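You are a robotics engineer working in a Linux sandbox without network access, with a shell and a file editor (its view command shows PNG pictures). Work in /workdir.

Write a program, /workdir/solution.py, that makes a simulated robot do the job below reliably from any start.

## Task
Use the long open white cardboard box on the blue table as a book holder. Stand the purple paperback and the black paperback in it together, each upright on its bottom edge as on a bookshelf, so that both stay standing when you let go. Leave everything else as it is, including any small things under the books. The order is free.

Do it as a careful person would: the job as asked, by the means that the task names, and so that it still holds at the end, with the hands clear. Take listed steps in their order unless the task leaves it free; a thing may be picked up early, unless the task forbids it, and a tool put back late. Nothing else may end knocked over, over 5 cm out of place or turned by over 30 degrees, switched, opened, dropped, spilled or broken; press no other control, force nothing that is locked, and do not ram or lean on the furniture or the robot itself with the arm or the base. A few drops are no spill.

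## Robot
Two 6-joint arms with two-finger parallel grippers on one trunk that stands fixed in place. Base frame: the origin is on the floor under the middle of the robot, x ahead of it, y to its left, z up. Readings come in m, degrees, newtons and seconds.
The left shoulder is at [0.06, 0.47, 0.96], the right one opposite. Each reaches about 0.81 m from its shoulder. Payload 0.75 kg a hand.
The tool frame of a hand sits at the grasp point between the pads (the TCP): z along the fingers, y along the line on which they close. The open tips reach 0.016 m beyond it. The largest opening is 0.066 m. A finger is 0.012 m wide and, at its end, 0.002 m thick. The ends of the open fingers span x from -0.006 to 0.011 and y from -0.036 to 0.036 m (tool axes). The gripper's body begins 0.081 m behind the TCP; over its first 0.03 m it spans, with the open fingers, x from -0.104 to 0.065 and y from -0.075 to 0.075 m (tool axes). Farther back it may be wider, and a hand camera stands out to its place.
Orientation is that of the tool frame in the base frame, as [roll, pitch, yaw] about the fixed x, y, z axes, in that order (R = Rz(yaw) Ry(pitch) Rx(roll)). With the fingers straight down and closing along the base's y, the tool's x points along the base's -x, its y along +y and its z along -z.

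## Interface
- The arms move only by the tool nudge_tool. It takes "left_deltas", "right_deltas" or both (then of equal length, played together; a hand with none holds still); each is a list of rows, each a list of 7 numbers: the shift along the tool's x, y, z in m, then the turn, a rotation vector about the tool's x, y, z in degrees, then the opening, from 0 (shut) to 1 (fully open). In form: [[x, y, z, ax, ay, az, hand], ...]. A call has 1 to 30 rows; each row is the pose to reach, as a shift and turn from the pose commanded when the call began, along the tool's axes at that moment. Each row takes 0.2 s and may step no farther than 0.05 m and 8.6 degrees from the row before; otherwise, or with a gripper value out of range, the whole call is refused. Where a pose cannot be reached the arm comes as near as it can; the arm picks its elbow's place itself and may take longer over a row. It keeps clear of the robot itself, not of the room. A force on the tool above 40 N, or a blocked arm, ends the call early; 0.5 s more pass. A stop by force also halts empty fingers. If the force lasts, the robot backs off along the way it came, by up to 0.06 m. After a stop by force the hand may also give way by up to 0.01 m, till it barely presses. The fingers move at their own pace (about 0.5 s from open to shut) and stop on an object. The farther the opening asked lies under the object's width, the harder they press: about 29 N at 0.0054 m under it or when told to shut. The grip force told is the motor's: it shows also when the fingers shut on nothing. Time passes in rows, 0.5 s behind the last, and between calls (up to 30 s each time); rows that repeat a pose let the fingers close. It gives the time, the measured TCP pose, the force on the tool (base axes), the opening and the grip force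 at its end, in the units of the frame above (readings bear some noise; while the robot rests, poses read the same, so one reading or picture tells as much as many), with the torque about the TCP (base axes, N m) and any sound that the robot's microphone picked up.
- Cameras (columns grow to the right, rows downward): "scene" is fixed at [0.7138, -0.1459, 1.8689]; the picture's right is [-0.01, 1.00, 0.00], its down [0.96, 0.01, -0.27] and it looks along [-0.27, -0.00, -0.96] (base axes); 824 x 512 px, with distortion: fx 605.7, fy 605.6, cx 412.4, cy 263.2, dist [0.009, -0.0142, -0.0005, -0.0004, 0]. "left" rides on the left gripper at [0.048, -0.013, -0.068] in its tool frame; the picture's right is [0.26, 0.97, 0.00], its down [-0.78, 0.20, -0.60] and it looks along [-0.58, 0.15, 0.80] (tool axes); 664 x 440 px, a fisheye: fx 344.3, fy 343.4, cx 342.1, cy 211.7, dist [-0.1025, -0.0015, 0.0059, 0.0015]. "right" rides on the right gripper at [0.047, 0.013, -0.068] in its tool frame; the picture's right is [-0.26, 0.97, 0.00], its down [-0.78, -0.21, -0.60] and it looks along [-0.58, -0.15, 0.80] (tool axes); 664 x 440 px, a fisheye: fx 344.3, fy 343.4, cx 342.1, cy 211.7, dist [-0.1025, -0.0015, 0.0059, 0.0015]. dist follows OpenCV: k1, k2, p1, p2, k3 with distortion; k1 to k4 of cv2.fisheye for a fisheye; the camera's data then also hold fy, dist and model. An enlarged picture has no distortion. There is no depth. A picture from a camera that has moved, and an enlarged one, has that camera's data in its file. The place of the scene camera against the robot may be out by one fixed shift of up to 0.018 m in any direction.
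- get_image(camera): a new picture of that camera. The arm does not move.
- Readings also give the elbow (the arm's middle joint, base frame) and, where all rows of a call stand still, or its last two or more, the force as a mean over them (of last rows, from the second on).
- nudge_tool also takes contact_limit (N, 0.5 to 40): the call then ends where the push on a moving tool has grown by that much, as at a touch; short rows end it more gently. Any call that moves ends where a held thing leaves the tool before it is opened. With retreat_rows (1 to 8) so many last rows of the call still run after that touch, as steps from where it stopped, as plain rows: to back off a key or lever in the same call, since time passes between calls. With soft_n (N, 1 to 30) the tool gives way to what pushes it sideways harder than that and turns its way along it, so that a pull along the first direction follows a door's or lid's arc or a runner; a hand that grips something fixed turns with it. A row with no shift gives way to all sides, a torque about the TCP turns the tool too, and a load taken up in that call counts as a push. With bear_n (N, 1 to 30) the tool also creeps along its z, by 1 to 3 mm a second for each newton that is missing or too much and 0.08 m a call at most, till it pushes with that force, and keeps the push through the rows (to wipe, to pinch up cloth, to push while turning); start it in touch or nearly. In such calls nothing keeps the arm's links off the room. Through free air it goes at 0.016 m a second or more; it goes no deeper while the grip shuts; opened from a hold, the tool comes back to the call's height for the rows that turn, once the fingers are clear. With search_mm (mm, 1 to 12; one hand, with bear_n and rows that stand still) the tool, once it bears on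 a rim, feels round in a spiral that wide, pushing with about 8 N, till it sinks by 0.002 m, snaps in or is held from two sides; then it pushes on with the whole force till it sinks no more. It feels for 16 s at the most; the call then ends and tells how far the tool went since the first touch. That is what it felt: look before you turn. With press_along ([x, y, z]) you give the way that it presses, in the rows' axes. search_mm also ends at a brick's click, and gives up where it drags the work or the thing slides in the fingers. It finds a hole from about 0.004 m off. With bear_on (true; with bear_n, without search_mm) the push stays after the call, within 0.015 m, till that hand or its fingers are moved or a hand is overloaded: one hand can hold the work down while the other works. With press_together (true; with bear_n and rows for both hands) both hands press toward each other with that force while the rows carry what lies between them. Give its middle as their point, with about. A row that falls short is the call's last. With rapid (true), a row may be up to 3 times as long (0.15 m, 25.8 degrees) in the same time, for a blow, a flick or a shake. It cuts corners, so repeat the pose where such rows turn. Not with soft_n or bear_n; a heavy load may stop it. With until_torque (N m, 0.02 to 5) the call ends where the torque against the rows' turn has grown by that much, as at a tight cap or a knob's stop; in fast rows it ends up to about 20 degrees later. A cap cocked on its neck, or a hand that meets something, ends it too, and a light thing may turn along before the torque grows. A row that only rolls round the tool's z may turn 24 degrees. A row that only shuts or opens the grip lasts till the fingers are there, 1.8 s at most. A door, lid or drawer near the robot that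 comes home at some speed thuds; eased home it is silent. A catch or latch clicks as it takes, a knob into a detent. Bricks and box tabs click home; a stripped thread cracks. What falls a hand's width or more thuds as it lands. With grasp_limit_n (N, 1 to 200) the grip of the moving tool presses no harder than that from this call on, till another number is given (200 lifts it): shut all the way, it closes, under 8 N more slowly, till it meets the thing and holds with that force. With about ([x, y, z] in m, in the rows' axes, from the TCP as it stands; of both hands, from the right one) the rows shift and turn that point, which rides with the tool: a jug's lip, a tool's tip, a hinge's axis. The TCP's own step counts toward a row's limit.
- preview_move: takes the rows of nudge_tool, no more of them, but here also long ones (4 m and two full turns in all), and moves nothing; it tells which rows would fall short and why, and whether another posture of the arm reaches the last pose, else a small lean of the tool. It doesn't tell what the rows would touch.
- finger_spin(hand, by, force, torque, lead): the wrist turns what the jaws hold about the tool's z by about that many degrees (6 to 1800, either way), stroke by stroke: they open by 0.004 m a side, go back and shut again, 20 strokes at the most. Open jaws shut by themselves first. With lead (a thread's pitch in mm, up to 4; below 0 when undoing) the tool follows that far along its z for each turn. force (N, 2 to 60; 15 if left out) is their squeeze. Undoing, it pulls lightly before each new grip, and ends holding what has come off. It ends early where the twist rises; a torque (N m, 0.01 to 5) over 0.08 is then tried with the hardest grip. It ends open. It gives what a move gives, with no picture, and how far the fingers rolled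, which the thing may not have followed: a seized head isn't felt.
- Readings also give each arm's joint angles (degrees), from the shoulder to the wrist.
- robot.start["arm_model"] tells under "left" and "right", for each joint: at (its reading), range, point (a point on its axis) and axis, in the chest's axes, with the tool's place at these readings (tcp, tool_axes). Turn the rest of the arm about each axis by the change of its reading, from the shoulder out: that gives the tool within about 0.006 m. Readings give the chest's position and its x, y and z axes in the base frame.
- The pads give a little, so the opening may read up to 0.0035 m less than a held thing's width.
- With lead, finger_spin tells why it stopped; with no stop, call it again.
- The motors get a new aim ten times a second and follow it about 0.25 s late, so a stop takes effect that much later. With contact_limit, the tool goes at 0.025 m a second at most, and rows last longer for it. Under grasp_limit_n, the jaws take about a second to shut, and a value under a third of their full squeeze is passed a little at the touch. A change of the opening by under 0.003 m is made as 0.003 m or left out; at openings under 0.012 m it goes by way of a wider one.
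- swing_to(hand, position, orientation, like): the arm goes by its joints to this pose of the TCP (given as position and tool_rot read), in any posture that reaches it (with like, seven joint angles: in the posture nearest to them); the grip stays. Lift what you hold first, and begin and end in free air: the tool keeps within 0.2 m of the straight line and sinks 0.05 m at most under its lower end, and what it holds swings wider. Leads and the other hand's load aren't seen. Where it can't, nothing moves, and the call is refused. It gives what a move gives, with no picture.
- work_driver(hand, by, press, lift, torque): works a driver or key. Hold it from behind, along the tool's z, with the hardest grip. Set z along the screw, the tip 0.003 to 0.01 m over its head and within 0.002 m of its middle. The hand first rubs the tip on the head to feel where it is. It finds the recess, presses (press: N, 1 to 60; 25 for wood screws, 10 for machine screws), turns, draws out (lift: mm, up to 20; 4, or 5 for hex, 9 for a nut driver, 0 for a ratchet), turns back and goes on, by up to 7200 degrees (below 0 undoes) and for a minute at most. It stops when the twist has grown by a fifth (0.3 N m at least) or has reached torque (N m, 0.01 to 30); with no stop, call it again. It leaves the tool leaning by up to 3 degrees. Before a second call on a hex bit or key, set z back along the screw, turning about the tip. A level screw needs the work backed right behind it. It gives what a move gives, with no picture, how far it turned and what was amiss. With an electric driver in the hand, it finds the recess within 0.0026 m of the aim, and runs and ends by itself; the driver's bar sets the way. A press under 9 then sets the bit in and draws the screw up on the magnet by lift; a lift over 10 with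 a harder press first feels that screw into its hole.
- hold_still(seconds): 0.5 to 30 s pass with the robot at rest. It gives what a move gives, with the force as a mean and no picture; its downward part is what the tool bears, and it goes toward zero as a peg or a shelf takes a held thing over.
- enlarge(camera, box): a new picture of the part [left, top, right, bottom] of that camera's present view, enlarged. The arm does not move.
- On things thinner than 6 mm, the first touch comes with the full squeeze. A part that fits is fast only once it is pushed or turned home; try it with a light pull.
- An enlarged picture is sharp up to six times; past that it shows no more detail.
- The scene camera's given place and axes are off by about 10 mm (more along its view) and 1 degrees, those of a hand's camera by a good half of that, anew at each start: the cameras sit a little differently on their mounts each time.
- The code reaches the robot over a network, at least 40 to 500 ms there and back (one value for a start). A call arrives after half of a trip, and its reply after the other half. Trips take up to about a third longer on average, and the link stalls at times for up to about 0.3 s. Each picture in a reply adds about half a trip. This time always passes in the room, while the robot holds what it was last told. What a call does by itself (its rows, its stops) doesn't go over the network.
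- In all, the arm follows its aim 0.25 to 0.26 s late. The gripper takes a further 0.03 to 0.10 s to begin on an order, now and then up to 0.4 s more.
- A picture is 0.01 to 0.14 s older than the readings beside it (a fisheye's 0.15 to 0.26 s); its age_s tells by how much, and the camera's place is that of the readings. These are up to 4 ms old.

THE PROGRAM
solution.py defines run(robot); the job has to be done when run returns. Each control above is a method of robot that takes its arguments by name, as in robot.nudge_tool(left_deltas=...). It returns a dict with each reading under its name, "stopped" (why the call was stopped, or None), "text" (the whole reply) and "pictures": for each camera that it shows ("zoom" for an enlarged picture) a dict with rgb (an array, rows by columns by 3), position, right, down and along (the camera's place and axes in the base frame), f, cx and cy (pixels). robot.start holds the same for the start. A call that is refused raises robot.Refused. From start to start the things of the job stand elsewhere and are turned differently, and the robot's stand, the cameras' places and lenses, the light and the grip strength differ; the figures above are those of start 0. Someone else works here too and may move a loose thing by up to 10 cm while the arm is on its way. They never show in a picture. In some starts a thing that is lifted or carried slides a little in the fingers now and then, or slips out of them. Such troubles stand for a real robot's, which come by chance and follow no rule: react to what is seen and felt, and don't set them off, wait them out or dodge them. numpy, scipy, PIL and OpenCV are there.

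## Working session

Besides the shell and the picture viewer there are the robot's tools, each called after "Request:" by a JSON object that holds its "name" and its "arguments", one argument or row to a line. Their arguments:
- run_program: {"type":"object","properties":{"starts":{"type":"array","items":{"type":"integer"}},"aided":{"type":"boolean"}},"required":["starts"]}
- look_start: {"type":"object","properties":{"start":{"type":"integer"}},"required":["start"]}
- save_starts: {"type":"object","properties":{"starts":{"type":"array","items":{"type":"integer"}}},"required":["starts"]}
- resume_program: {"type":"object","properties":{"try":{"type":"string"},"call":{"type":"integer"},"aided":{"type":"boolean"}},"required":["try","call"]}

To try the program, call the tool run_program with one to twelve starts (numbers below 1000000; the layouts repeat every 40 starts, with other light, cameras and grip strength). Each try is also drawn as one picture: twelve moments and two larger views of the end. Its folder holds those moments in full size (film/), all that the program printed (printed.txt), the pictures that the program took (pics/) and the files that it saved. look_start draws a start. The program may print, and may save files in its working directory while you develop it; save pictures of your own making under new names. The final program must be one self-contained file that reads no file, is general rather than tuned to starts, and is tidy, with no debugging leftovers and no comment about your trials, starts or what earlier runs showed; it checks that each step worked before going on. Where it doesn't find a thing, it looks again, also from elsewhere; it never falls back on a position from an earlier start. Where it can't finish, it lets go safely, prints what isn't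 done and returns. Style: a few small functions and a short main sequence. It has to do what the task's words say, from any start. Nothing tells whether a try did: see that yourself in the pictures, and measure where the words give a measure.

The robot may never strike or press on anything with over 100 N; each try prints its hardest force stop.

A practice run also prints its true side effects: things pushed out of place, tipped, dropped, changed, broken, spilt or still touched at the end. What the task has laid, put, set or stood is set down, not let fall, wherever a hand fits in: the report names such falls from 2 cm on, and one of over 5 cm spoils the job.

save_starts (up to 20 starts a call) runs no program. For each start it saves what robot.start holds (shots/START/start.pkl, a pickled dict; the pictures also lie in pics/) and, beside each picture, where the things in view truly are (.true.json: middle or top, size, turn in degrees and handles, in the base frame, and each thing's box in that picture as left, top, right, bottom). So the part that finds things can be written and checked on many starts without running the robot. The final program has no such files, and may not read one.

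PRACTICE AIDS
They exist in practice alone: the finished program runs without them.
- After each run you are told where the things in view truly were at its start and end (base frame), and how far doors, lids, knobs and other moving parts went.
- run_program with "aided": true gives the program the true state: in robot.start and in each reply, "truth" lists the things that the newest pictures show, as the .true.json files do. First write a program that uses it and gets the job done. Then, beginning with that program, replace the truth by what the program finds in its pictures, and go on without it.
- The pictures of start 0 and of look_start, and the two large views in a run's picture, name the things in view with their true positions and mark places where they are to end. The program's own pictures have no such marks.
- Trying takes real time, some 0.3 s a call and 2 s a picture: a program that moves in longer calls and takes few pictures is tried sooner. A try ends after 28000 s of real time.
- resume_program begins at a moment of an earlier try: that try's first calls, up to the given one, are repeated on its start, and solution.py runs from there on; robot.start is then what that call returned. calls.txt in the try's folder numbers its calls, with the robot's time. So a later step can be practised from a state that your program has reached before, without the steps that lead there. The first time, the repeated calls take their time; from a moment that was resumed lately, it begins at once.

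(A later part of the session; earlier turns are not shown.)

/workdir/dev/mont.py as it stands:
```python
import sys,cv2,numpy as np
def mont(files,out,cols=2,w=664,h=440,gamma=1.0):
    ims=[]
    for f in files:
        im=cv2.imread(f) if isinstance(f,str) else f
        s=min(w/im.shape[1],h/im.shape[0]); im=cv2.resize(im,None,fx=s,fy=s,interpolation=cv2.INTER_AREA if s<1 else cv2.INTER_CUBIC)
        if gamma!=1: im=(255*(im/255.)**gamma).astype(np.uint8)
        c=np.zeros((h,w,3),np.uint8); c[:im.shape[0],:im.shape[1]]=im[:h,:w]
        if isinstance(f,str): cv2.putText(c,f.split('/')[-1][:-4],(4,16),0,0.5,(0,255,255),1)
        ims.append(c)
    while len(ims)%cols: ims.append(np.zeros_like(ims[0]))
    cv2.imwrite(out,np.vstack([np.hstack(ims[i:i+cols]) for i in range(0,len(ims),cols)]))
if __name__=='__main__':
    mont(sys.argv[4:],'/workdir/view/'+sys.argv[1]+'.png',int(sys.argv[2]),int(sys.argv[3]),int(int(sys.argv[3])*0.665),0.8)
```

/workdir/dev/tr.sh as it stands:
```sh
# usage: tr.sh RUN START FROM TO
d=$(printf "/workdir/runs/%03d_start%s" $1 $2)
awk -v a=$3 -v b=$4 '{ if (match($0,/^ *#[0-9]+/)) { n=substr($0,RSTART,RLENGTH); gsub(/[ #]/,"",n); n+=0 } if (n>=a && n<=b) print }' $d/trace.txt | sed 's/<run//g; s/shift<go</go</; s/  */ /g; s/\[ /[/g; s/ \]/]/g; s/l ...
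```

```bash
cd /workdir/dev; grep -E "PLAN|SURVEY|SEEN|TROUBLE" ../runs/013_start3/trace.txt | cut -c1-200; echo; grep -E "PLAN|SURVEY|SEEN|TROUBLE" ../runs/013_start16/trace.txt | cut -c1-200 | head -40
```

```text
SURVEY box [0.547 0.084 0.72 ] 65 {'purple': (array([ 0.536, -0.183,  0.798]), -7), 'black': (array([0.535, 0.311, 0.798]), -4)} {}
PLAN black left 60 right 75 [ 0.    -0.025  1.   ] 1.18
SEEN #72 at [-97.   9. 283.] lean [0.  4.8] err [-1.  2. -0.] true tilt 6 foot 189
SEEN #77 at [-95. -27. 295.] lean [-1.5  0.7] err [-3.  1.  0.] true tilt 3 foot 201
SEEN #81 at [  3. -23. 200.] lean [ 1.4 -0. ] err [-4.  0.  2.] true tilt 1 foot 105
SEEN #84 at [  5. -25. 142.] lean [1.1 2.3] err [-6. -3.  3.] true tilt 2 foot 45
SEEN #89 at [  2. -24. 107.] lean [ 0.5 -1.2] err [-4. -0.  1.] true tilt 1 foot 14
SEEN #92 at [  5. -25.  94.] lean [ 0.9 -1.1] err [-4. -0.  1.] true tilt 1 foot 0
SEEN #98 at [  8. -23.  93.] lean [ 0.2 -0.1] err [-2.  0.  1.] true tilt 0 foot 0
SURVEY box [0.546 0.082 0.72 ] 65 {'purple': (array([ 0.536, -0.183,  0.795]), -7)} {'black': array([ 0.008, -0.023,  0.093])}
PLAN purple right 60 right 60 [-0.027  0.027  1.   ] 0.35
TROUBLE #129 the right arm refused a move: it found no way there; nothing moved
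SURVEY box [0.548 0.084 0.72 ] 65 {} {'black': array([ 0.008, -0.023,  0.093])}
PLAN purple right 60 right 60 [-0.027  0.027  1.   ] 0.3
SEEN #153 at [-122.   39.  297.] lean [-0.7  5.1] err [-7. -5.  5.] true tilt 7 foot 199
SEEN #157 at [-101.   36.  301.] lean [-0.3 -0.4] err [ 6.  4. 10.] true tilt 1 foot 199
SEEN #161 at [-28.  35. 197.] lean [ 1.  -0.8] err [4. 3. 8.] true tilt 2 foot 96
SEEN #165 at [-26.  26. 199.] lean [0.5 0.2] err [4. 1. 9.] true tilt 3 foot 97
SEEN #168 at [-34.   1. 146.] lean [ 0.7 -0.3] err [ -6. -25.   8.] true tilt 3 foot 45
TROUBLE #173 the box has moved
SURVEY box [0.53 0.09 0.72] 68 {} {'black': array([ 0.008, -0.023,  0.093])}
PLAN purple right 60 right 60 [-0.027  0.027  1.   ] 0.3
TROUBLE #195 the box is not where it was
SURVEY box [0.531 0.092 0.72 ] 68 {} {'black': array([ 0.008, -0.023,  0.093])}
PLAN purple right 60 right 60 [-0.027  0.027  1.   ] 0.29
TROUBLE #217 the box is not where it was
SURVEY box [0.532 0.093 0.72 ] 68 {} {'black': array([ 0.008, -0.023,  0.093])}
PLAN purple right 60 right 60 [-0.027  0.027  1.   ] 0.29
TROUBLE #238 the box is not where it was

SURVEY box [ 0.552 -0.028  0.72 ] 38 {'purple': (array([ 0.56 , -0.297,  0.806]), -8), 'black': (array([0.557, 0.2  , 0.798]), -5)} {}
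PLAN purple right 45 right 45 [ 0.018 -0.025  1.   ] 0.37
SEEN #42 at [-61. -31. 296.] lean [1.9 7.3] err [-0. -1. -3.] true tilt 7 foot 205
SEEN #45 at [-73. -26. 296.] lean [-0.2 -0. ] err [-1. -0. -3.] true tilt 0 foot 207
SEEN #49 at [ 20. -21. 200.] lean [ 0.2 -0.2] err [ 0. -2. -0.] true tilt 0 foot 108
SEEN #52 at [ 26. -16. 140.] lean [ 1.  -0.3] err [ 0. -1. -0.] true tilt 1 foot 47
SEEN #55 at [ 20. -22. 115.] lean [ 0.4 -0.6] err [ 1. -1.  0.] true tilt 0 foot 23
SEEN #58 at [ 22. -20.  90.] lean [ 0.2 -0.4] err [ 1. -0. -2.] true tilt 0 foot 0
SEEN #64 at [ 22. -20.  90.] lean [ 0.4 -0.5] err [ 1.  0. -2.] true tilt 0 foot 0
SURVEY box [ 0.551 -0.027  0.72 ] 38 {'black': (array([0.557, 0.199, 0.8  ]), -4)} {'purple': array([ 0.022, -0.02 ,  0.09 ])}
PLAN black left 60 right 45 [-0.013  0.029  1.   ] 1.14
SEEN #130 at [-104.   25.  306.] lean [3.3 6.6] err [-5. -1. -0.] true tilt 7 foot 211
SEEN #134 at [-105.   28.  297.] lean [-0.6 -0.1] err [-5. -1. -2.] true tilt 1 foot 206
SEEN #137 at [-15.  36. 187.] lean [-1.1  0.1] err [-5.  1. -7.] true tilt 1 foot 101
SEEN #142 at [-16.  28. 193.] lean [-0.5 -1. ] err [-4. -1. -2.] true tilt 1 foot 101
SEEN #145 at [-11.  30. 159.] lean [ 1.9 -0.9] err [-4. -2.  1.] true tilt 2 foot 64
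TROUBLE #145 the book has caught on the box
SURVEY box [ 0.552 -0.027  0.72 ] 38 {} {'purple': array([ 0.022, -0.02 ,  0.09 ])}
PLAN black right 45 right 45 [-0.013  0.029  1.   ] 0.22
SEEN #170 at [-100.   26.  296.] lean [1.4 6.9] err [-1. -1. -1.] true tilt 7 foot 203
SEEN #175 at [-103.   28.  302.] lean [ 0.3 -0.3] err [-2. -1. -3.] true tilt 1 foot 213
SEEN #179 at [-13.  36. 191.] lean [-0.1  0.2] err [-1.  1. -7.] true tilt 1 foot 106
SEEN #184 at [-13.  26. 200.] lean [-0.3 -0.3] err [-0. -2. -0.] true tilt 1 foot 107
SEEN #187 at [ -6.  31. 157.] lean [ 1.7 -0.6] err [ 0. -3.  3.] true tilt 1 foot 61
TROUBLE #187 the book has caught on the box
SURVEY box [ 0.551 -0.026  0.72 ] 38 {} {'purple': array([ 0.022, -0.02 ,  0.09 ])}
PLAN black right 45 right 45 [-0.013  0.029  1.   ] 0.22
SEEN #210 at [-102.   29.  296.] lean [2.6 6.9] err [-6. -1. -1.] true tilt 7 foot 202
SEEN #215 at [-104.   25.  299.] lean [-0.2 -0.2] err [-5. -0. -2.] true tilt 1 foot 208
SEEN #218 at [-15.  37. 190.] lean [-0.9  0.4] err [-5.  2. -6.] true tilt 1 foot 103
SEEN #223 at [-13.  27. 197.] lean [-0.1 -1.1] err [-3. -2.  2.] true tilt 1 foot 101
SEEN #226 at [-10.  30. 156.] lean [ 1.6 -1. ] err [-3. -3.  4.] true tilt 2 foot 59
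TROUBLE #226 the book has caught on the box
SURVEY box [ 0.55  -0.026  0.72 ] 38 {} {'purple': array([ 0.022, -0.02 ,  0.09 ])}
PLAN black right 45 right 45 [-0.013  0.029  1.   ] 0.22
SEEN #251 at [-107.   28.  288.] lean [-0.1  7.2] err [-6. -1. -1.] true tilt 6 foot 196
SEEN #256 at [-100.   27.  304.] lean [ 1.  -0.8] err [-6.  0. -2.] true tilt 1 foot 213
SEEN #260 at [-12.  36. 191.] lean [-0.1  0.3] err [-4.  2. -7.] true tilt 1 foot 105
SEEN #265 at [-13.  26. 190.] lean [-0.6  0.5] err [-5.  1. -7.] true tilt 1 foot 104
SEEN #268 at [ -8.  29. 159.] lean [ 2.  -0.7] err [-3. -3.  3.] true tilt 2 foot 63
```

View /workdir/runs/013_start3/film.png

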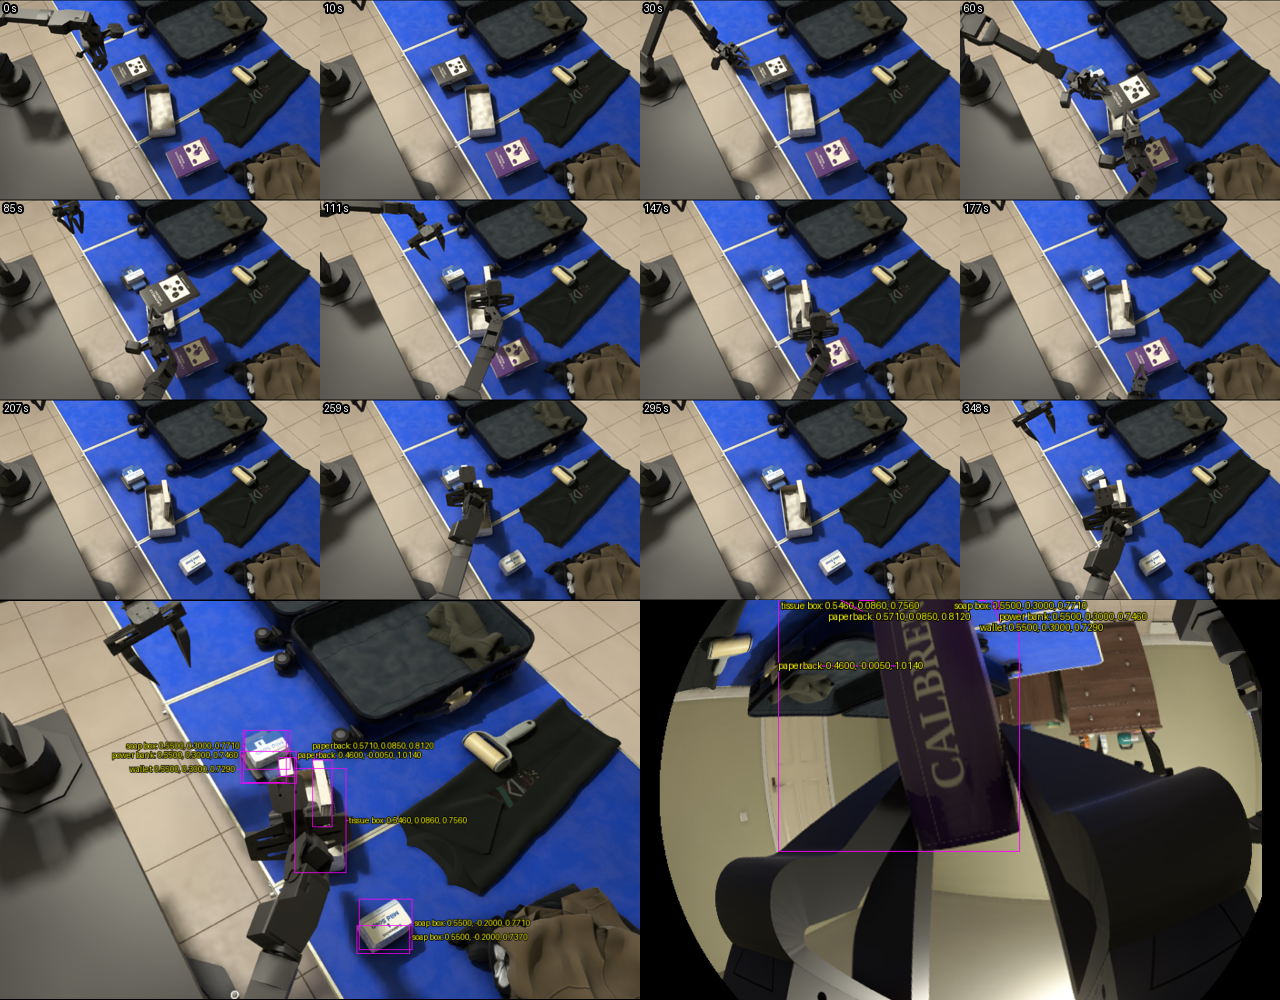

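```bash
cd /workdir/dev; sh tr.sh 13 3 124 130 220; echo ...; sh tr.sh 13 3 148 173 200; sh tr.sh 13 3 190 195 200; python3 show.py 3 520 13.3:150,151,164,165,167,168,194,195
```

```text
 #124 t180 r go<grasp<take p[0.491 -0.231 0.796] q[18 48 123 -30 -75 -82] F[8 2 -9] w0.0659 
 #125 t181 r go<grasp<take p[0.489 -0.23 0.798] q[18 48 123 -30 -76 -82] F[8 4 -16] w0.0659 
 #126 t183 r set_fingers<grasp<take p[0.489 -0.23 0.799] q[18 48 123 -31 -76 -82] F[6 3 -4] w0.0220 
 #127 t186 r go<take p[0.487 -0.231 0.964] q[17 15 130 -38 -54 -65] F[10 3 -14] w0.0217 
 #128 t187 r travel<travel<stand p[0.605 -0.276 1.077] q[18 13 109 -11 -33 -66] F[-1 -2 -13] w0.0217 
 #129 t189 r travel<travel<stand p[0.634 -0.299 1.236] q[18 8 88 17 -12 -68] F[0 1 -13] w0.0217 
Trouble: the right arm refused a move: it found no way there; nothing moved.
TROUBLE #129 the right arm refused a move: it found no way there; nothing moved
#130 scene pap[0.705 -0.304 1.223] y-86 t67 f1.156 tis[0.562 0.077 0.756] y-115 t0 f0.720 pap[0.587 0.076 0.812] y-24 t0 f0.723
...
 #148 t216 l travel<travel<stand p[0.397 0.44 1.04] q[-5 -8 105 18 78 -56] F[1 1 8] w0.0657 
 #149 t217 l travel<travel<stand p[0.427 0.304 0.973] q[11 0 113 36 54 -92] F[3 0 7] w0.0657 
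#150 scene pap[0.474 -0.009 1.012] y-23 t7 f0.922 tis[0.562 0.077 0.756] y-115 t0 f0.720 pap[0.587 0.076 0.812] y-24 t0 f0.723
 fit fit_box<__init__ box share 0.38 n41 at [0.518 0.095 0.72] h70.6 lean [-0. -0.] step [-3. 32. -0.] [-0. 0. 5.1]
#151 left pap[0.474 -0.009 1.012] y-23 t7 f0.922 tis[0.562 0.077 0.756] y-115 t0 f0.720 pap[0.587 0.076 0.812] y-24 t0 f0.723
 fit fit_box<__init__ box share 0.68 n208 at [0.577 0.077 0.722] h69.5 lean [-0.5 -0.7] step [3. -62. 2.] [-0.6 0.5 -1.]
#152 left pap[0.474 -0.009 1.012] y-23 t7 f0.922 tis[0.562 0.077 0.756] y-115 t0 f0.720 pap[0.587 0.076 0.812] y-24 t0 f0.723
#153 scene pap[0.473 -0.009 1.012] y-23 t7 f0.922 tis[0.562 0.077 0.756] y-115 t0 f0.720 pap[0.587 0.076 0.812] y-24 t0 f0.723
 fit both<see 0.82 n241 at [0.44 -0.008 1.017] h70.2 lean [-0.6 5.] step [5. -11. -32.] [-4.7 -5.1 -0.8]
 fit both<see 0.82 n241 at [0.44 -0.007 1.017] h70.2 lean [-0.7 5.1] step [5. -11. -32.] [-4.8 -5.1 -0.9]
SEEN #153 at [-122. 39. 297.] lean [-0.7 5.1] err [-7. -5. 5.] true tilt 7 foot 199
 #154 t222 r go<steer<lower_in p[0.471 -0.047 1.113] q[37 14 81 49 37 -54] F[-17 -10 -8] w0.0217 
 #155 t224 r go<steer<lower_in p[0.48 -0.044 1.095] q[36 17 80 50 38 -55] F[-18 -11 -9] w0.0217 
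#156 left pap[0.488 -0.007 1.011] y-23 t1 f0.922 tis[0.562 0.077 0.756] y-115 t0 f0.720 pap[0.587 0.076 0.812] y-24 t0 f0.723
#157 scene pap[0.488 -0.007 1.011] y-23 t1 f0.922 tis[0.562 0.077 0.756] y-115 t0 f0.720 pap[0.587 0.076 0.812] y-24 t0 f0.723
 fit both<see 0.84 n244 at [0.451 0.01 1.021] h72.0 lean [-0.2 -0.4] step [2. 13. -8.] [-1.3 0.2 -0.4]
 fit both<see 0.85 n244 at [0.451 0.011 1.021] h72.1 lean [-0.3 -0.4] step [2. 14. -9.] [-1.4 0.1 -0.5]
SEEN #157 at [-101. 36. 301.] lean [-0.3 -0.4] err [6. 4. 10.] true tilt 1 foot 199
 #158 t228 r go<steer<lower_in p[0.51 0.02 0.988] q[41 34 72 59 28 -63] F[-16 -14 -1] w0.0217 
 #159 t228 r go<steer<lower_in p[0.512 0.023 0.99] q[41 35 72 59 27 -63] F[-17 -16 -2] w0.0217 
#160 left pap[0.519 0.062 0.909] y-24 t2 f0.818 tis[0.562 0.077 0.756] y-115 t0 f0.720 pap[0.587 0.076 0.812] y-24 t0 f0.723
#161 scene pap[0.519 0.062 0.909] y-24 t2 f0.819 tis[0.562 0.077 0.756] y-115 t0 f0.720 pap[0.587 0.076 0.812] y-24 t0 f0.723
 fit both<see 0.83 n240 at [0.475 0.08 0.917] h70.8 lean [1.1 -0.8] step [-0. -2. -9.] [-0.5 0.9 1.]
 fit both<see 0.83 n240 at [0.475 0.08 0.917] h70.8 lean [1. -0.8] step [-1. -2. -9.] [-0.5 0.9 1.]
SEEN #161 at [-28. 35. 197.] lean [1. -0.8] err [4. 3. 8.] true tilt 2 foot 96
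 #162 t231 r go<steer<lower_in p[0.519 0.025 0.993] q[41 36 70 54 27 -59] F[-20 -16 -3] w0.0217 
 #163 t232 r go<steer<lower_in p[0.519 0.024 0.992] q[41 36 69 54 28 -60] F[-8 -4 0] w0.0217 
#164 left pap[0.527 0.061 0.91] y-24 t3 f0.820 tis[0.562 0.077 0.756] y-115 t0 f0.720 pap[0.587 0.076 0.812] y-24 t0 f0.723
#165 scene pap[0.527 0.061 0.91] y-24 t3 f0.820 tis[0.562 0.077 0.756] y-115 t0 f0.720 pap[0.587 0.076 0.812] y-24 t0 f0.723
 fit both<see 0.82 n240 at [0.485 0.079 0.919] h70.5 lean [0.5 0.2] step [-1. 0. 1.] [0.1 0. 0.2]
 fit both<see 0.82 n240 at [0.485 0.079 0.919] h70.5 lean [0.5 0.2] step [-1. 0. 1.] [0.1 0. 0.3]
SEEN #165 at [-26. 26. 199.] lean [0.5 0.2] err [4. 1. 9.] true tilt 3 foot 97
 #166 t238 r lower<lower_in<stand p[0.52 0.025 0.942] q[41 40 73 69 24 -76] F[4 3 3] w0.0217 
#167 left pap[0.526 0.063 0.858] y-24 t3 f0.768 tis[0.562 0.077 0.756] y-115 t0 f0.720 pap[0.587 0.076 0.812] y-24 t0 f0.723
#168 scene pap[0.526 0.063 0.858] y-24 t3 f0.768 tis[0.562 0.077 0.756] y-115 t0 f0.720 pap[0.587 0.076 0.812] y-24 t0 f0.723
 fit fit_upright<see 0.44 n44 at [0.502 0.067 0.866] h69.1 lean [2.3 -3.6] step [2. -9. 20.] [1.7 3.8 1.3]
 fit both<see 0.86 n190 at [0.484 0.079 0.868] h70.9 lean [-0.5 1.7] step [0. -3. -1.] [-0.1 -1.5 -1.6]
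 fit fit_upright<both 0.01 n22 at [0.484 0.08 0.868] h71.0 lean [-0.5 1.7] step [-0. 2. -0.] [-0.1 -0. -0.]
 fit both<see 0.82 n189 at [0.487 0.072 0.867] h69.9 lean [0.3 0.6] step [0. -0. -16.] [-0.7 -4.1 -2.1]
 fit fit_upright<both 0.52 n36 at [0.505 0.063 0.866] h69.1 lean [0.7 -0.3] step [1. -2. 20.] [0.7 0.9 0.5]
SEEN #168 at [-34. 1. 146.] lean [0.7 -0.3] err [-6. -25. 8.] true tilt 3 foot 45
 #169 t242 r go<steer<lower_in p[0.506 0.037 0.912] q[43 42 74 76 22 -84] F[5 2 3] w0.0217 
 #170 t243 r go<steer<lower_in p[0.497 0.044 0.909] q[44 42 75 77 21 -85] F[4 2 2] w0.0217 
 #171 t244 r go<steer<lower_in p[0.496 0.044 0.908] q[44 42 75 78 21 -85] F[4 4 3] w0.0217 
#172 left pap[0.5 0.08 0.824] y-22 t3 f0.734 tis[0.55 0.085 0.756] y-112 t0 f0.720 pap[0.575 0.085 0.812] y-22 t0 f0.723
#173 scene pap[0.5 0.079 0.824] y-22 t3 f0.734 tis[0.55 0.085 0.756] y-112 t0 f0.720 pap[0.575 0.085 0.812] y-22 t0 f0.723
 fit fit_box<check_box box share 0.25 n175 at [0.578 0.079 0.722] h69.3 lean [-0.4 -0.6] step [2. -0. -0.] [0.1 -0.1 -0.2]
Trouble: the box has moved.
TROUBLE #173 the box has moved
 #190 t272 r travel<travel<stand p[0.453 -0.036 1.059] q[40 16 86 46 34 -56] F[20 14 0] w0.0217 
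 #191 t273 r go<stand p[0.447 -0.039 1.094] q[40 13 86 47 33 -57] F[17 14 0] w0.0217 
 #192 t274 l travel<travel<stand p[0.404 0.452 1.042] q[-7 -5 101 18 82 -62] F[2 0 7] w0.0657 
 #193 t276 l travel<travel<stand p[0.452 0.321 0.972] q[6 7 105 36 63 -104] F[1 0 6] w0.0657 
#194 scene pap[0.46 -0.005 1.012] y-21 t7 f0.922 tis[0.546 0.086 0.756] y-112 t0 f0.720 pap[0.571 0.085 0.812] y-22 t0 f0.723
 fit fit_box<__init__ box share 0.13 n6 at [0.525 0.078 0.72] h68.5 lean [-0. -0.] step [-13. 0. -0.] [-0. 0. 0.7]
#195 left pap[0.46 -0.005 1.012] y-21 t7 f0.922 tis[0.546 0.086 0.756] y-112 t0 f0.720 pap[0.571 0.085 0.812] y-22 t0 f0.723
 fit fit_box<__init__ box share 0.77 n207 at [0.556 0.084 0.728] h70.8 lean [-2. -0.6] step [17. -27. 8.] [-0.6 2. 2.3]
Trouble: the box is not where it was.
TROUBLE #195 the box is not where it was
```

View /workdir/view/a.png

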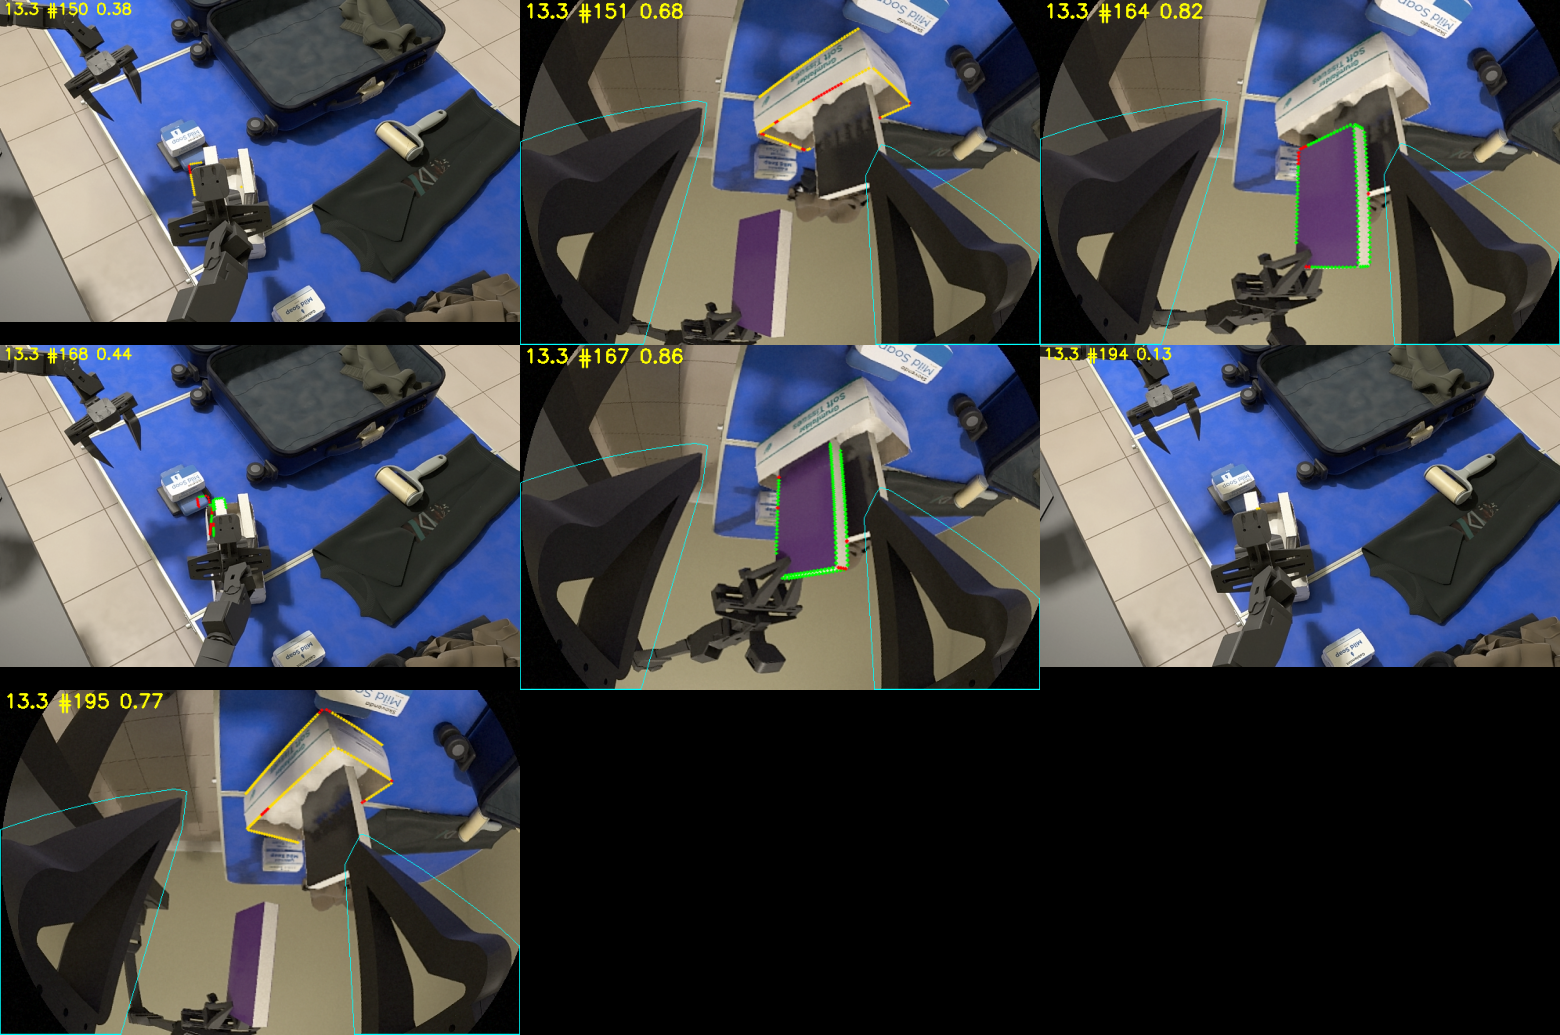

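```bash
cd /workdir/dev; sh tr.sh 13 16 142 146 200; echo ...; sh tr.sh 13 16 268 331 200 | grep -v "^ fit both\|fit_upright<both\|fit_upright<see" | cut -c1-170
```

```text
#142 scene pap[0.573 -0.024 0.812] y-51 t0 f0.723 tis[0.544 -0.021 0.756] y-142 t0 f0.720 pap[0.517 -0.006 0.915] y-52 t1 f0.824
 fit fit_upright<see 0.63 n226 at [0.521 -0.012 0.906] h38.5 lean [-1.8 -0.6] step [1. -1. -1.] [-0.6 0.4 -0.8]
 fit both<see 0.81 n237 at [0.522 -0.002 0.913] h40.3 lean [1.1 -2.6] step [-6. 7. -8.] [-2.4 2.4 2.]
 fit fit_upright<both 0.54 n226 at [0.523 -0.013 0.912] h39.6 lean [-0.4 -1.] step [0. -7. 9.] [0.8 -1.5 -1.5]
 fit both<see 0.80 n237 at [0.522 -0.001 0.913] h40.3 lean [0.7 -1.9] step [-8. 8. -8.] [-1.9 1.3 2.4]
 fit fit_upright<both 0.55 n225 at [0.523 -0.013 0.913] h39.5 lean [-0.5 -1.] step [0. -7. 10.] [0.8 -0.9 -1.1]
SEEN #142 at [-16. 28. 193.] lean [-0.5 -1.] err [-4. -1. -2.] true tilt 1 foot 101
 #143 t193 r lower<lower_in<stand p[0.507 -0.036 0.957] q[44 29 79 -3 27 14] F[3 3 5] w0.0218 
#144 left pap[0.573 -0.024 0.812] y-51 t0 f0.723 tis[0.544 -0.021 0.756] y-142 t0 f0.720 pap[0.518 0. 0.878] y-51 t2 f0.787
#145 scene pap[0.573 -0.024 0.812] y-51 t0 f0.723 tis[0.544 -0.021 0.756] y-142 t0 f0.720 pap[0.518 0. 0.878] y-51 t2 f0.787
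 fit fit_upright<see 0.59 n192 at [0.524 -0.008 0.875] h39.1 lean [1.5 -0.7] step [1. -1. -3.] [0.5 -0.6 -0.9]
 fit both<see 0.88 n191 at [0.524 -0.011 0.877] h40.7 lean [3.2 -2.4] step [-1. -3. -1.] [-1.2 1.1 0.8]
 fit fit_upright<both 0.59 n202 at [0.525 -0.009 0.878] h39.8 lean [1.9 -0.9] step [-0. 3. -1.] [0.9 -1.5 -1.3]
 fit both<see 0.85 n192 at [0.524 -0.012 0.877] h40.4 lean [3.1 -2.2] step [-2. -3. 3.] [-1.3 1.5 1.6]
 fit fit_upright<both 0.59 n199 at [0.525 -0.008 0.877] h39.7 lean [2.1 -1.] step [-0. 4. -2.] [0.7 -1.2 -1.]
SEEN #145 at [-11. 30. 159.] lean [1.9 -0.9] err [-4. -2. 1.] true tilt 2 foot 64
Trouble: the book has caught on the box.
TROUBLE #145 the book has caught on the box
#146 scene pap[0.573 -0.024 0.812] y-51 t0 f0.723 tis[0.544 -0.021 0.756] y-142 t0 f0.720 pap[0.518 -0.001 0.877] y-51 t2 f0.786
...
#268 scene pap[0.573 -0.024 0.812] y-51 t0 f0.723 tis[0.544 -0.021 0.756] y-142 t0 f0.720 pap[0.521 0.001 0.876] y-51 t2 f0.786
SEEN #268 at [-8. 29. 159.] lean [2. -0.7] err [-3. -3. 3.] true tilt 2 foot 63
Trouble: the book has caught on the box.
TROUBLE #268 the book has caught on the box
#269 scene pap[0.573 -0.024 0.812] y-51 t0 f0.723 tis[0.544 -0.021 0.756] y-142 t0 f0.720 pap[0.52 0.001 0.875] y-51 t2 f0.784
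 #270 t359 r set_fingers<draw_back<_d p[0.508 -0.038 0.961] q[45 28 81 -6 24 19] F[0 0 3] w0.0218 
 #271 t361 l set_fingers<let_go<draw_back<_d p[0.521 0.244 0.961] q[14 27 77 34 72 -100] F[-3 2 1] w0.0660 
 #272 t364 l go<let_go<draw_back p[0.523 0.285 1.009] q[9 25 71 33 83 -99] F[-2 -1 -9] w0.0660 
 #273 t365 l set_fingers<let_go<draw_back<_d p[0.523 0.286 1.011] q[9 25 70 33 83 -99] F[-2 0 -9] w0.0660 
 #274 t366 l go<draw_back<_d p[0.521 0.288 1.085] q[9 24 57 33 94 -92] F[-8 0 -9] w0.0660 
 #275 t368 r go<draw_back<_d p[0.51 -0.038 1.046] q[45 26 66 -4 44 15] F[0 0 -13] w0.0218 
 #276 t369 l travel<travel<park<survey p[0.448 0.451 1.104] q[-6 5 77 16 97 -57] F[16 1 6] w0.0660 
 #277 t371 l travel<travel<park<survey p[0.306 0.56 1.115] q[-20 -17 97 0 101 -21] F[12 4 6] w0.0660 
 #278 t372 r travel<travel<park<survey p[0.467 -0.077 1.081] q[34 22 64 32 66 32] F[4 3 -10] w0.0218 
 #279 t374 r travel<travel<park<survey p[0.398 -0.121 1.228] q[24 15 62 67 88 49] F[2 2 -10] w0.0218 
 #280 t375 r travel<travel<park<survey p[0.499 -0.312 1.153] q[6 18 54 34 100 19] F[1 0 2] w0.0218 
 #281 t377 r travel<travel<park<survey p[0.504 -0.559 1.107] q[-12 24 47 0 111 -12] F[19 -3 10] w0.0218 
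#282 scene pap[0.573 -0.024 0.812] y-51 t0 f0.723 tis[0.544 -0.021 0.756] y-142 t0 f0.720 pap[0.465 -0.568 1.021] y-90 t43 f0.917
#283 scene pap[0.573 -0.024 0.812] y-51 t0 f0.723 tis[0.544 -0.021 0.756] y-142 t0 f0.720 pap[0.465 -0.569 1.018] y-90 t43 f0.914
 fit fit_upright<check_standing 0.86 n142 at [0.577 -0.029 0.809] h38.4 lean [0.3 -0.5] step [1. -3. -0.] [0.1 -0. -0.1]
SURVEY box [0.55 -0.025 0.72] 38 {} {'purple': array([0.022, -0.02 , 0.09])}
PLAN black right 45 right 45 [-0.013 0.029 1.] 0.22
 #284 t381 r travel<travel<stand p[0.567 -0.336 1.205] q[13 16 48 4 81 3] F[8 2 -4] w0.0218 
 #285 t382 r travel<travel<stand p[0.429 -0.081 1.073] q[50 9 86 -12 44 17] F[15 17 4] w0.0218 
 #286 t384 r go<stand p[0.426 -0.083 1.087] q[50 7 86 -12 44 18] F[12 12 -2] w0.0218 
 #287 t384 r go<stand p[0.424 -0.084 1.095] q[50 6 86 -12 44 17] F[13 17 3] w0.0218 
 #288 t386 l travel<travel<stand p[0.448 0.435 1.05] q[-3 4 88 17 87 -60] F[-15 0 -6] w0.0660 
 #289 t387 l travel<travel<stand p[0.518 0.247 0.962] q[14 26 78 34 72 -100] F[-17 5 -2] w0.0660 
#290 scene pap[0.548 0.012 0.784] y-52 t55 f0.723 tis[0.544 -0.02 0.756] y-142 t0 f0.720 pap[0.458 -0.05 1.009] y-49 t10 f0.913
 fit fit_box<__init__ box share 0.66 n270 at [0.551 -0.024 0.72] h38.0 lean [-0. 0.] step [1. 1. 0.] [0. 0. 0.2]
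#291 left pap[0.548 0.012 0.784] y-52 t55 f0.723 tis[0.544 -0.02 0.756] y-142 t0 f0.720 pap[0.458 -0.05 1.009] y-49 t10 f0.913
 fit fit_box<__init__ box share 0.66 n214 at [0.565 -0.056 0.726] h38.8 lean [-1.4 -8.7] step [-8. -34. 6.] [-8.7 1.3 1.]
#292 left pap[0.548 0.012 0.784] y-52 t55 f0.723 tis[0.544 -0.02 0.756] y-142 t0 f0.720 pap[0.458 -0.05 1.009] y-49 t10 f0.913
#293 scene pap[0.548 0.012 0.784] y-52 t55 f0.723 tis[0.544 -0.02 0.756] y-142 t0 f0.720 pap[0.458 -0.05 1.009] y-49 t10 f0.913
SEEN #293 at [-87. 20. 310.] lean [6.3 5.2] err [-0. -9. 21.] true tilt 10 foot 190
 #294 t393 r go<steer<lower_in p[0.412 -0.09 1.103] q[49 6 83 -6 51 18] F[-8 -9 -12] w0.0218 
 #295 t394 r go<steer<lower_in p[0.414 -0.09 1.102] q[49 6 83 -7 51 18] F[-12 -15 -11] w0.0218 
 #296 t395 r go<steer<lower_in p[0.414 -0.085 1.095] q[49 8 82 -6 52 18] F[-12 -15 -11] w0.0218 
#297 left pap[0.548 0.012 0.784] y-52 t55 f0.723 tis[0.544 -0.02 0.756] y-142 t0 f0.720 pap[0.439 -0.056 1.001] y-53 t2 f0.910
#298 scene pap[0.548 0.012 0.784] y-52 t55 f0.723 tis[0.544 -0.02 0.756] y-142 t0 f0.720 pap[0.439 -0.055 1.001] y-52 t2 f0.910
SEEN #298 at [-108. 33. 302.] lean [-0.5 -3.] err [-4. -4. 21.] true tilt 2 foot 187
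 #299 t398 r go<steer<lower_in p[0.417 -0.084 1.093] q[50 8 82 -10 52 19] F[-10 -13 -8] w0.0218 
#300 left pap[0.548 0.012 0.784] y-52 t55 f0.723 tis[0.544 -0.02 0.756] y-142 t0 f0.720 pap[0.446 -0.057 1.001] y-53 t5 f0.910
#301 scene pap[0.548 0.012 0.784] y-52 t55 f0.723 tis[0.544 -0.02 0.756] y-142 t0 f0.720 pap[0.446 -0.057 1.001] y-53 t5 f0.910
SEEN #301 at [-104. 30. 300.] lean [0.1 -0.6] err [-4. -1. 19.] true tilt 5 foot 187
 #302 t402 r go<steer<lower_in p[0.492 -0.029 0.994] q[48 29 70 -10 43 18] F[-15 -18 -4] w0.0218 
 #303 t404 r go<steer<lower_in p[0.492 -0.026 0.994] q[48 29 70 -10 42 17] F[4 2 5] w0.0218 
 #304 t405 r go<steer<lower_in p[0.491 -0.028 0.986] q[48 29 71 -10 41 17] F[12 11 8] w0.0218 
#305 left pap[0.548 0.012 0.784] y-52 t55 f0.723 tis[0.544 -0.02 0.756] y-142 t0 f0.720 pap[0.517 -0.003 0.891] y-51 t8 f0.801
#306 scene pap[0.548 0.011 0.784] y-52 t55 f0.723 tis[0.544 -0.021 0.756] y-142 t0 f0.720 pap[0.517 -0.003 0.891] y-51 t8 f0.801
SEEN #306 at [-12. 22. 198.] lean [-0.4 5.2] err [-2. -9. 27.] true tilt 8 foot 78
 #307 t408 r go<steer<lower_in p[0.493 -0.03 0.98] q[46 29 73 -2 39 12] F[17 15 7] w0.0231 
 #308 t409 r go<steer<lower_in p[0.492 -0.029 0.98] q[46 29 73 -1 39 12] F[17 14 4] w0.0238 
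 #309 t409 r go<steer<lower_in p[0.489 -0.028 0.98] q[46 28 74 -1 38 12] F[18 14 2] w0.0238 
#310 left pap[0.548 0.011 0.784] y-52 t55 f0.723 tis[0.544 -0.02 0.756] y-142 t0 f0.720 pap[0.517 -0.005 0.886] y-51 t11 f0.795
#311 scene pap[0.548 0.011 0.784] y-52 t55 f0.723 tis[0.544 -0.02 0.756] y-142 t0 f0.720 pap[0.517 -0.005 0.886] y-51 t11 f0.795
SEEN #311 at [-14. 23. 191.] lean [1. 5.8] err [-2. -6. 25.] true tilt 11 foot 72
 #312 t413 r go<steer<lower_in p[0.487 -0.028 0.986] q[45 28 73 6 40 12] F[-4 -5 -8] w0.0241 
 #313 t414 r go<steer<lower_in p[0.488 -0.025 0.993] q[45 28 72 6 40 12] F[-12 -12 -8] w0.0238 
 #314 t414 r go<steer<lower_in p[0.489 -0.025 0.995] q[45 28 71 6 40 12] F[-14 -14 -5] w0.0234 
#315 left pap[0.543 0.015 0.784] y-54 t55 f0.723 tis[0.538 -0.017 0.756] y-144 t0 f0.720 pap[0.511 0.004 0.896] y-53 t5 f0.805
#316 scene pap[0.543 0.015 0.784] y-54 t55 f0.723 tis[0.538 -0.017 0.756] y-144 t0 f0.720 pap[0.511 0.004 0.896] y-53 t5 f0.805
 fit fit_box<check_box box share 0.54 n196 at [0.562 -0.054 0.723] h38.6 lean [-1. -8.9] step [-1. 4. -3.] [-0.3 -0.3 -0.3]
SEEN #316 at [-13. 29. 204.] lean [0. 2.5] err [-3. -4. 28.] true tilt 5 foot 82
 #317 t418 r go<steer<lower_in p[0.497 -0.029 0.994] q[43 28 72 10 39 7] F[10 8 7] w0.0234 
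 #318 t418 r go<steer<lower_in p[0.496 -0.028 0.993] q[43 28 72 11 39 6] F[14 10 10] w0.0238 
 #319 t419 r go<steer<lower_in p[0.492 -0.029 0.986] q[43 28 73 12 39 6] F[13 8 8] w0.0244 
#320 left pap[0.544 0.015 0.783] y-55 t55 f0.723 tis[0.539 -0.017 0.756] y-145 t0 f0.720 pap[0.516 -0.004 0.884] y-52 t10 f0.792
#321 scene pap[0.544 0.015 0.783] y-55 t55 f0.723 tis[0.539 -0.017 0.756] y-145 t0 f0.720 pap[0.516 -0.004 0.884] y-52 t10 f0.792
 fit fit_box<check_box box share 0.51 n194 at [0.562 -0.054 0.723] h38.6 lean [-1.1 -8.9] step [-1. 4. -3.] [-0.3 -0.3 -0.3]
SEEN #321 at [-15. 24. 194.] lean [1.2 4.1] err [-3. 0. 30.] true tilt 10 foot 69
 #322 t426 r lower<lower_in<stand p[0.489 -0.029 0.982] q[43 28 74 12 38 6] F[7 3 5] w0.0244 
#323 left pap[0.544 0.015 0.783] y-55 t55 f0.723 tis[0.539 -0.017 0.756] y-145 t0 f0.720 pap[0.515 -0.005 0.882] y-52 t11 f0.791
#324 scene pap[0.544 0.015 0.783] y-55 t55 f0.723 tis[0.539 -0.017 0.756] y-145 t0 f0.720 pap[0.515 -0.005 0.882] y-52 t11 f0.791
 fit fit_box<check_box box share 0.50 n196 at [0.562 -0.054 0.723] h38.6 lean [-1.1 -8.9] step [-1. 4. -3.] [-0.3 -0.3 -0.3]
SEEN #324 at [-15. 20. 190.] lean [1.5 8.1] err [-2. -3. 28.] true tilt 11 foot 68
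Trouble: the book has caught on the box.
TROUBLE #324 the book has caught on the box
#325 scene pap[0.544 0.015 0.783] y-55 t55 f0.723 tis[0.539 -0.017 0.756] y-145 t0 f0.720 pap[0.515 -0.005 0.882] y-52 t11 f0.791
 #326 t430 r set_fingers<draw_back<_d p[0.488 -0.028 0.982] q[43 28 74 12 38 6] F[5 2 6] w0.0248 
 #327 t432 l set_fingers<let_go<draw_back<_d p[0.521 0.244 0.96] q[14 27 77 34 72 -100] F[-1 1 1] w0.0660 
 #328 t435 l go<let_go<draw_back p[0.522 0.286 1.011] q[9 25 71 33 83 -99] F[-1 0 -8] w0.0660 
 #329 t436 l set_fingers<let_go<draw_back<_d p[0.523 0.286 1.012] q[9 25 70 33 83 -99] F[-3 0 -8] w0.0660 
 #330 t437 l go<draw_back<_d p[0.522 0.288 1.085] q[9 24 57 33 95 -92] F[-7 0 -9] w0.0660 
 #331 t439 r go<draw_back<_d p[0.483 -0.025 1.058] q[44 28 59 10 56 12] F[-13 -12 -12] w0.0228 
Not done: the black book does not stand in the box
```

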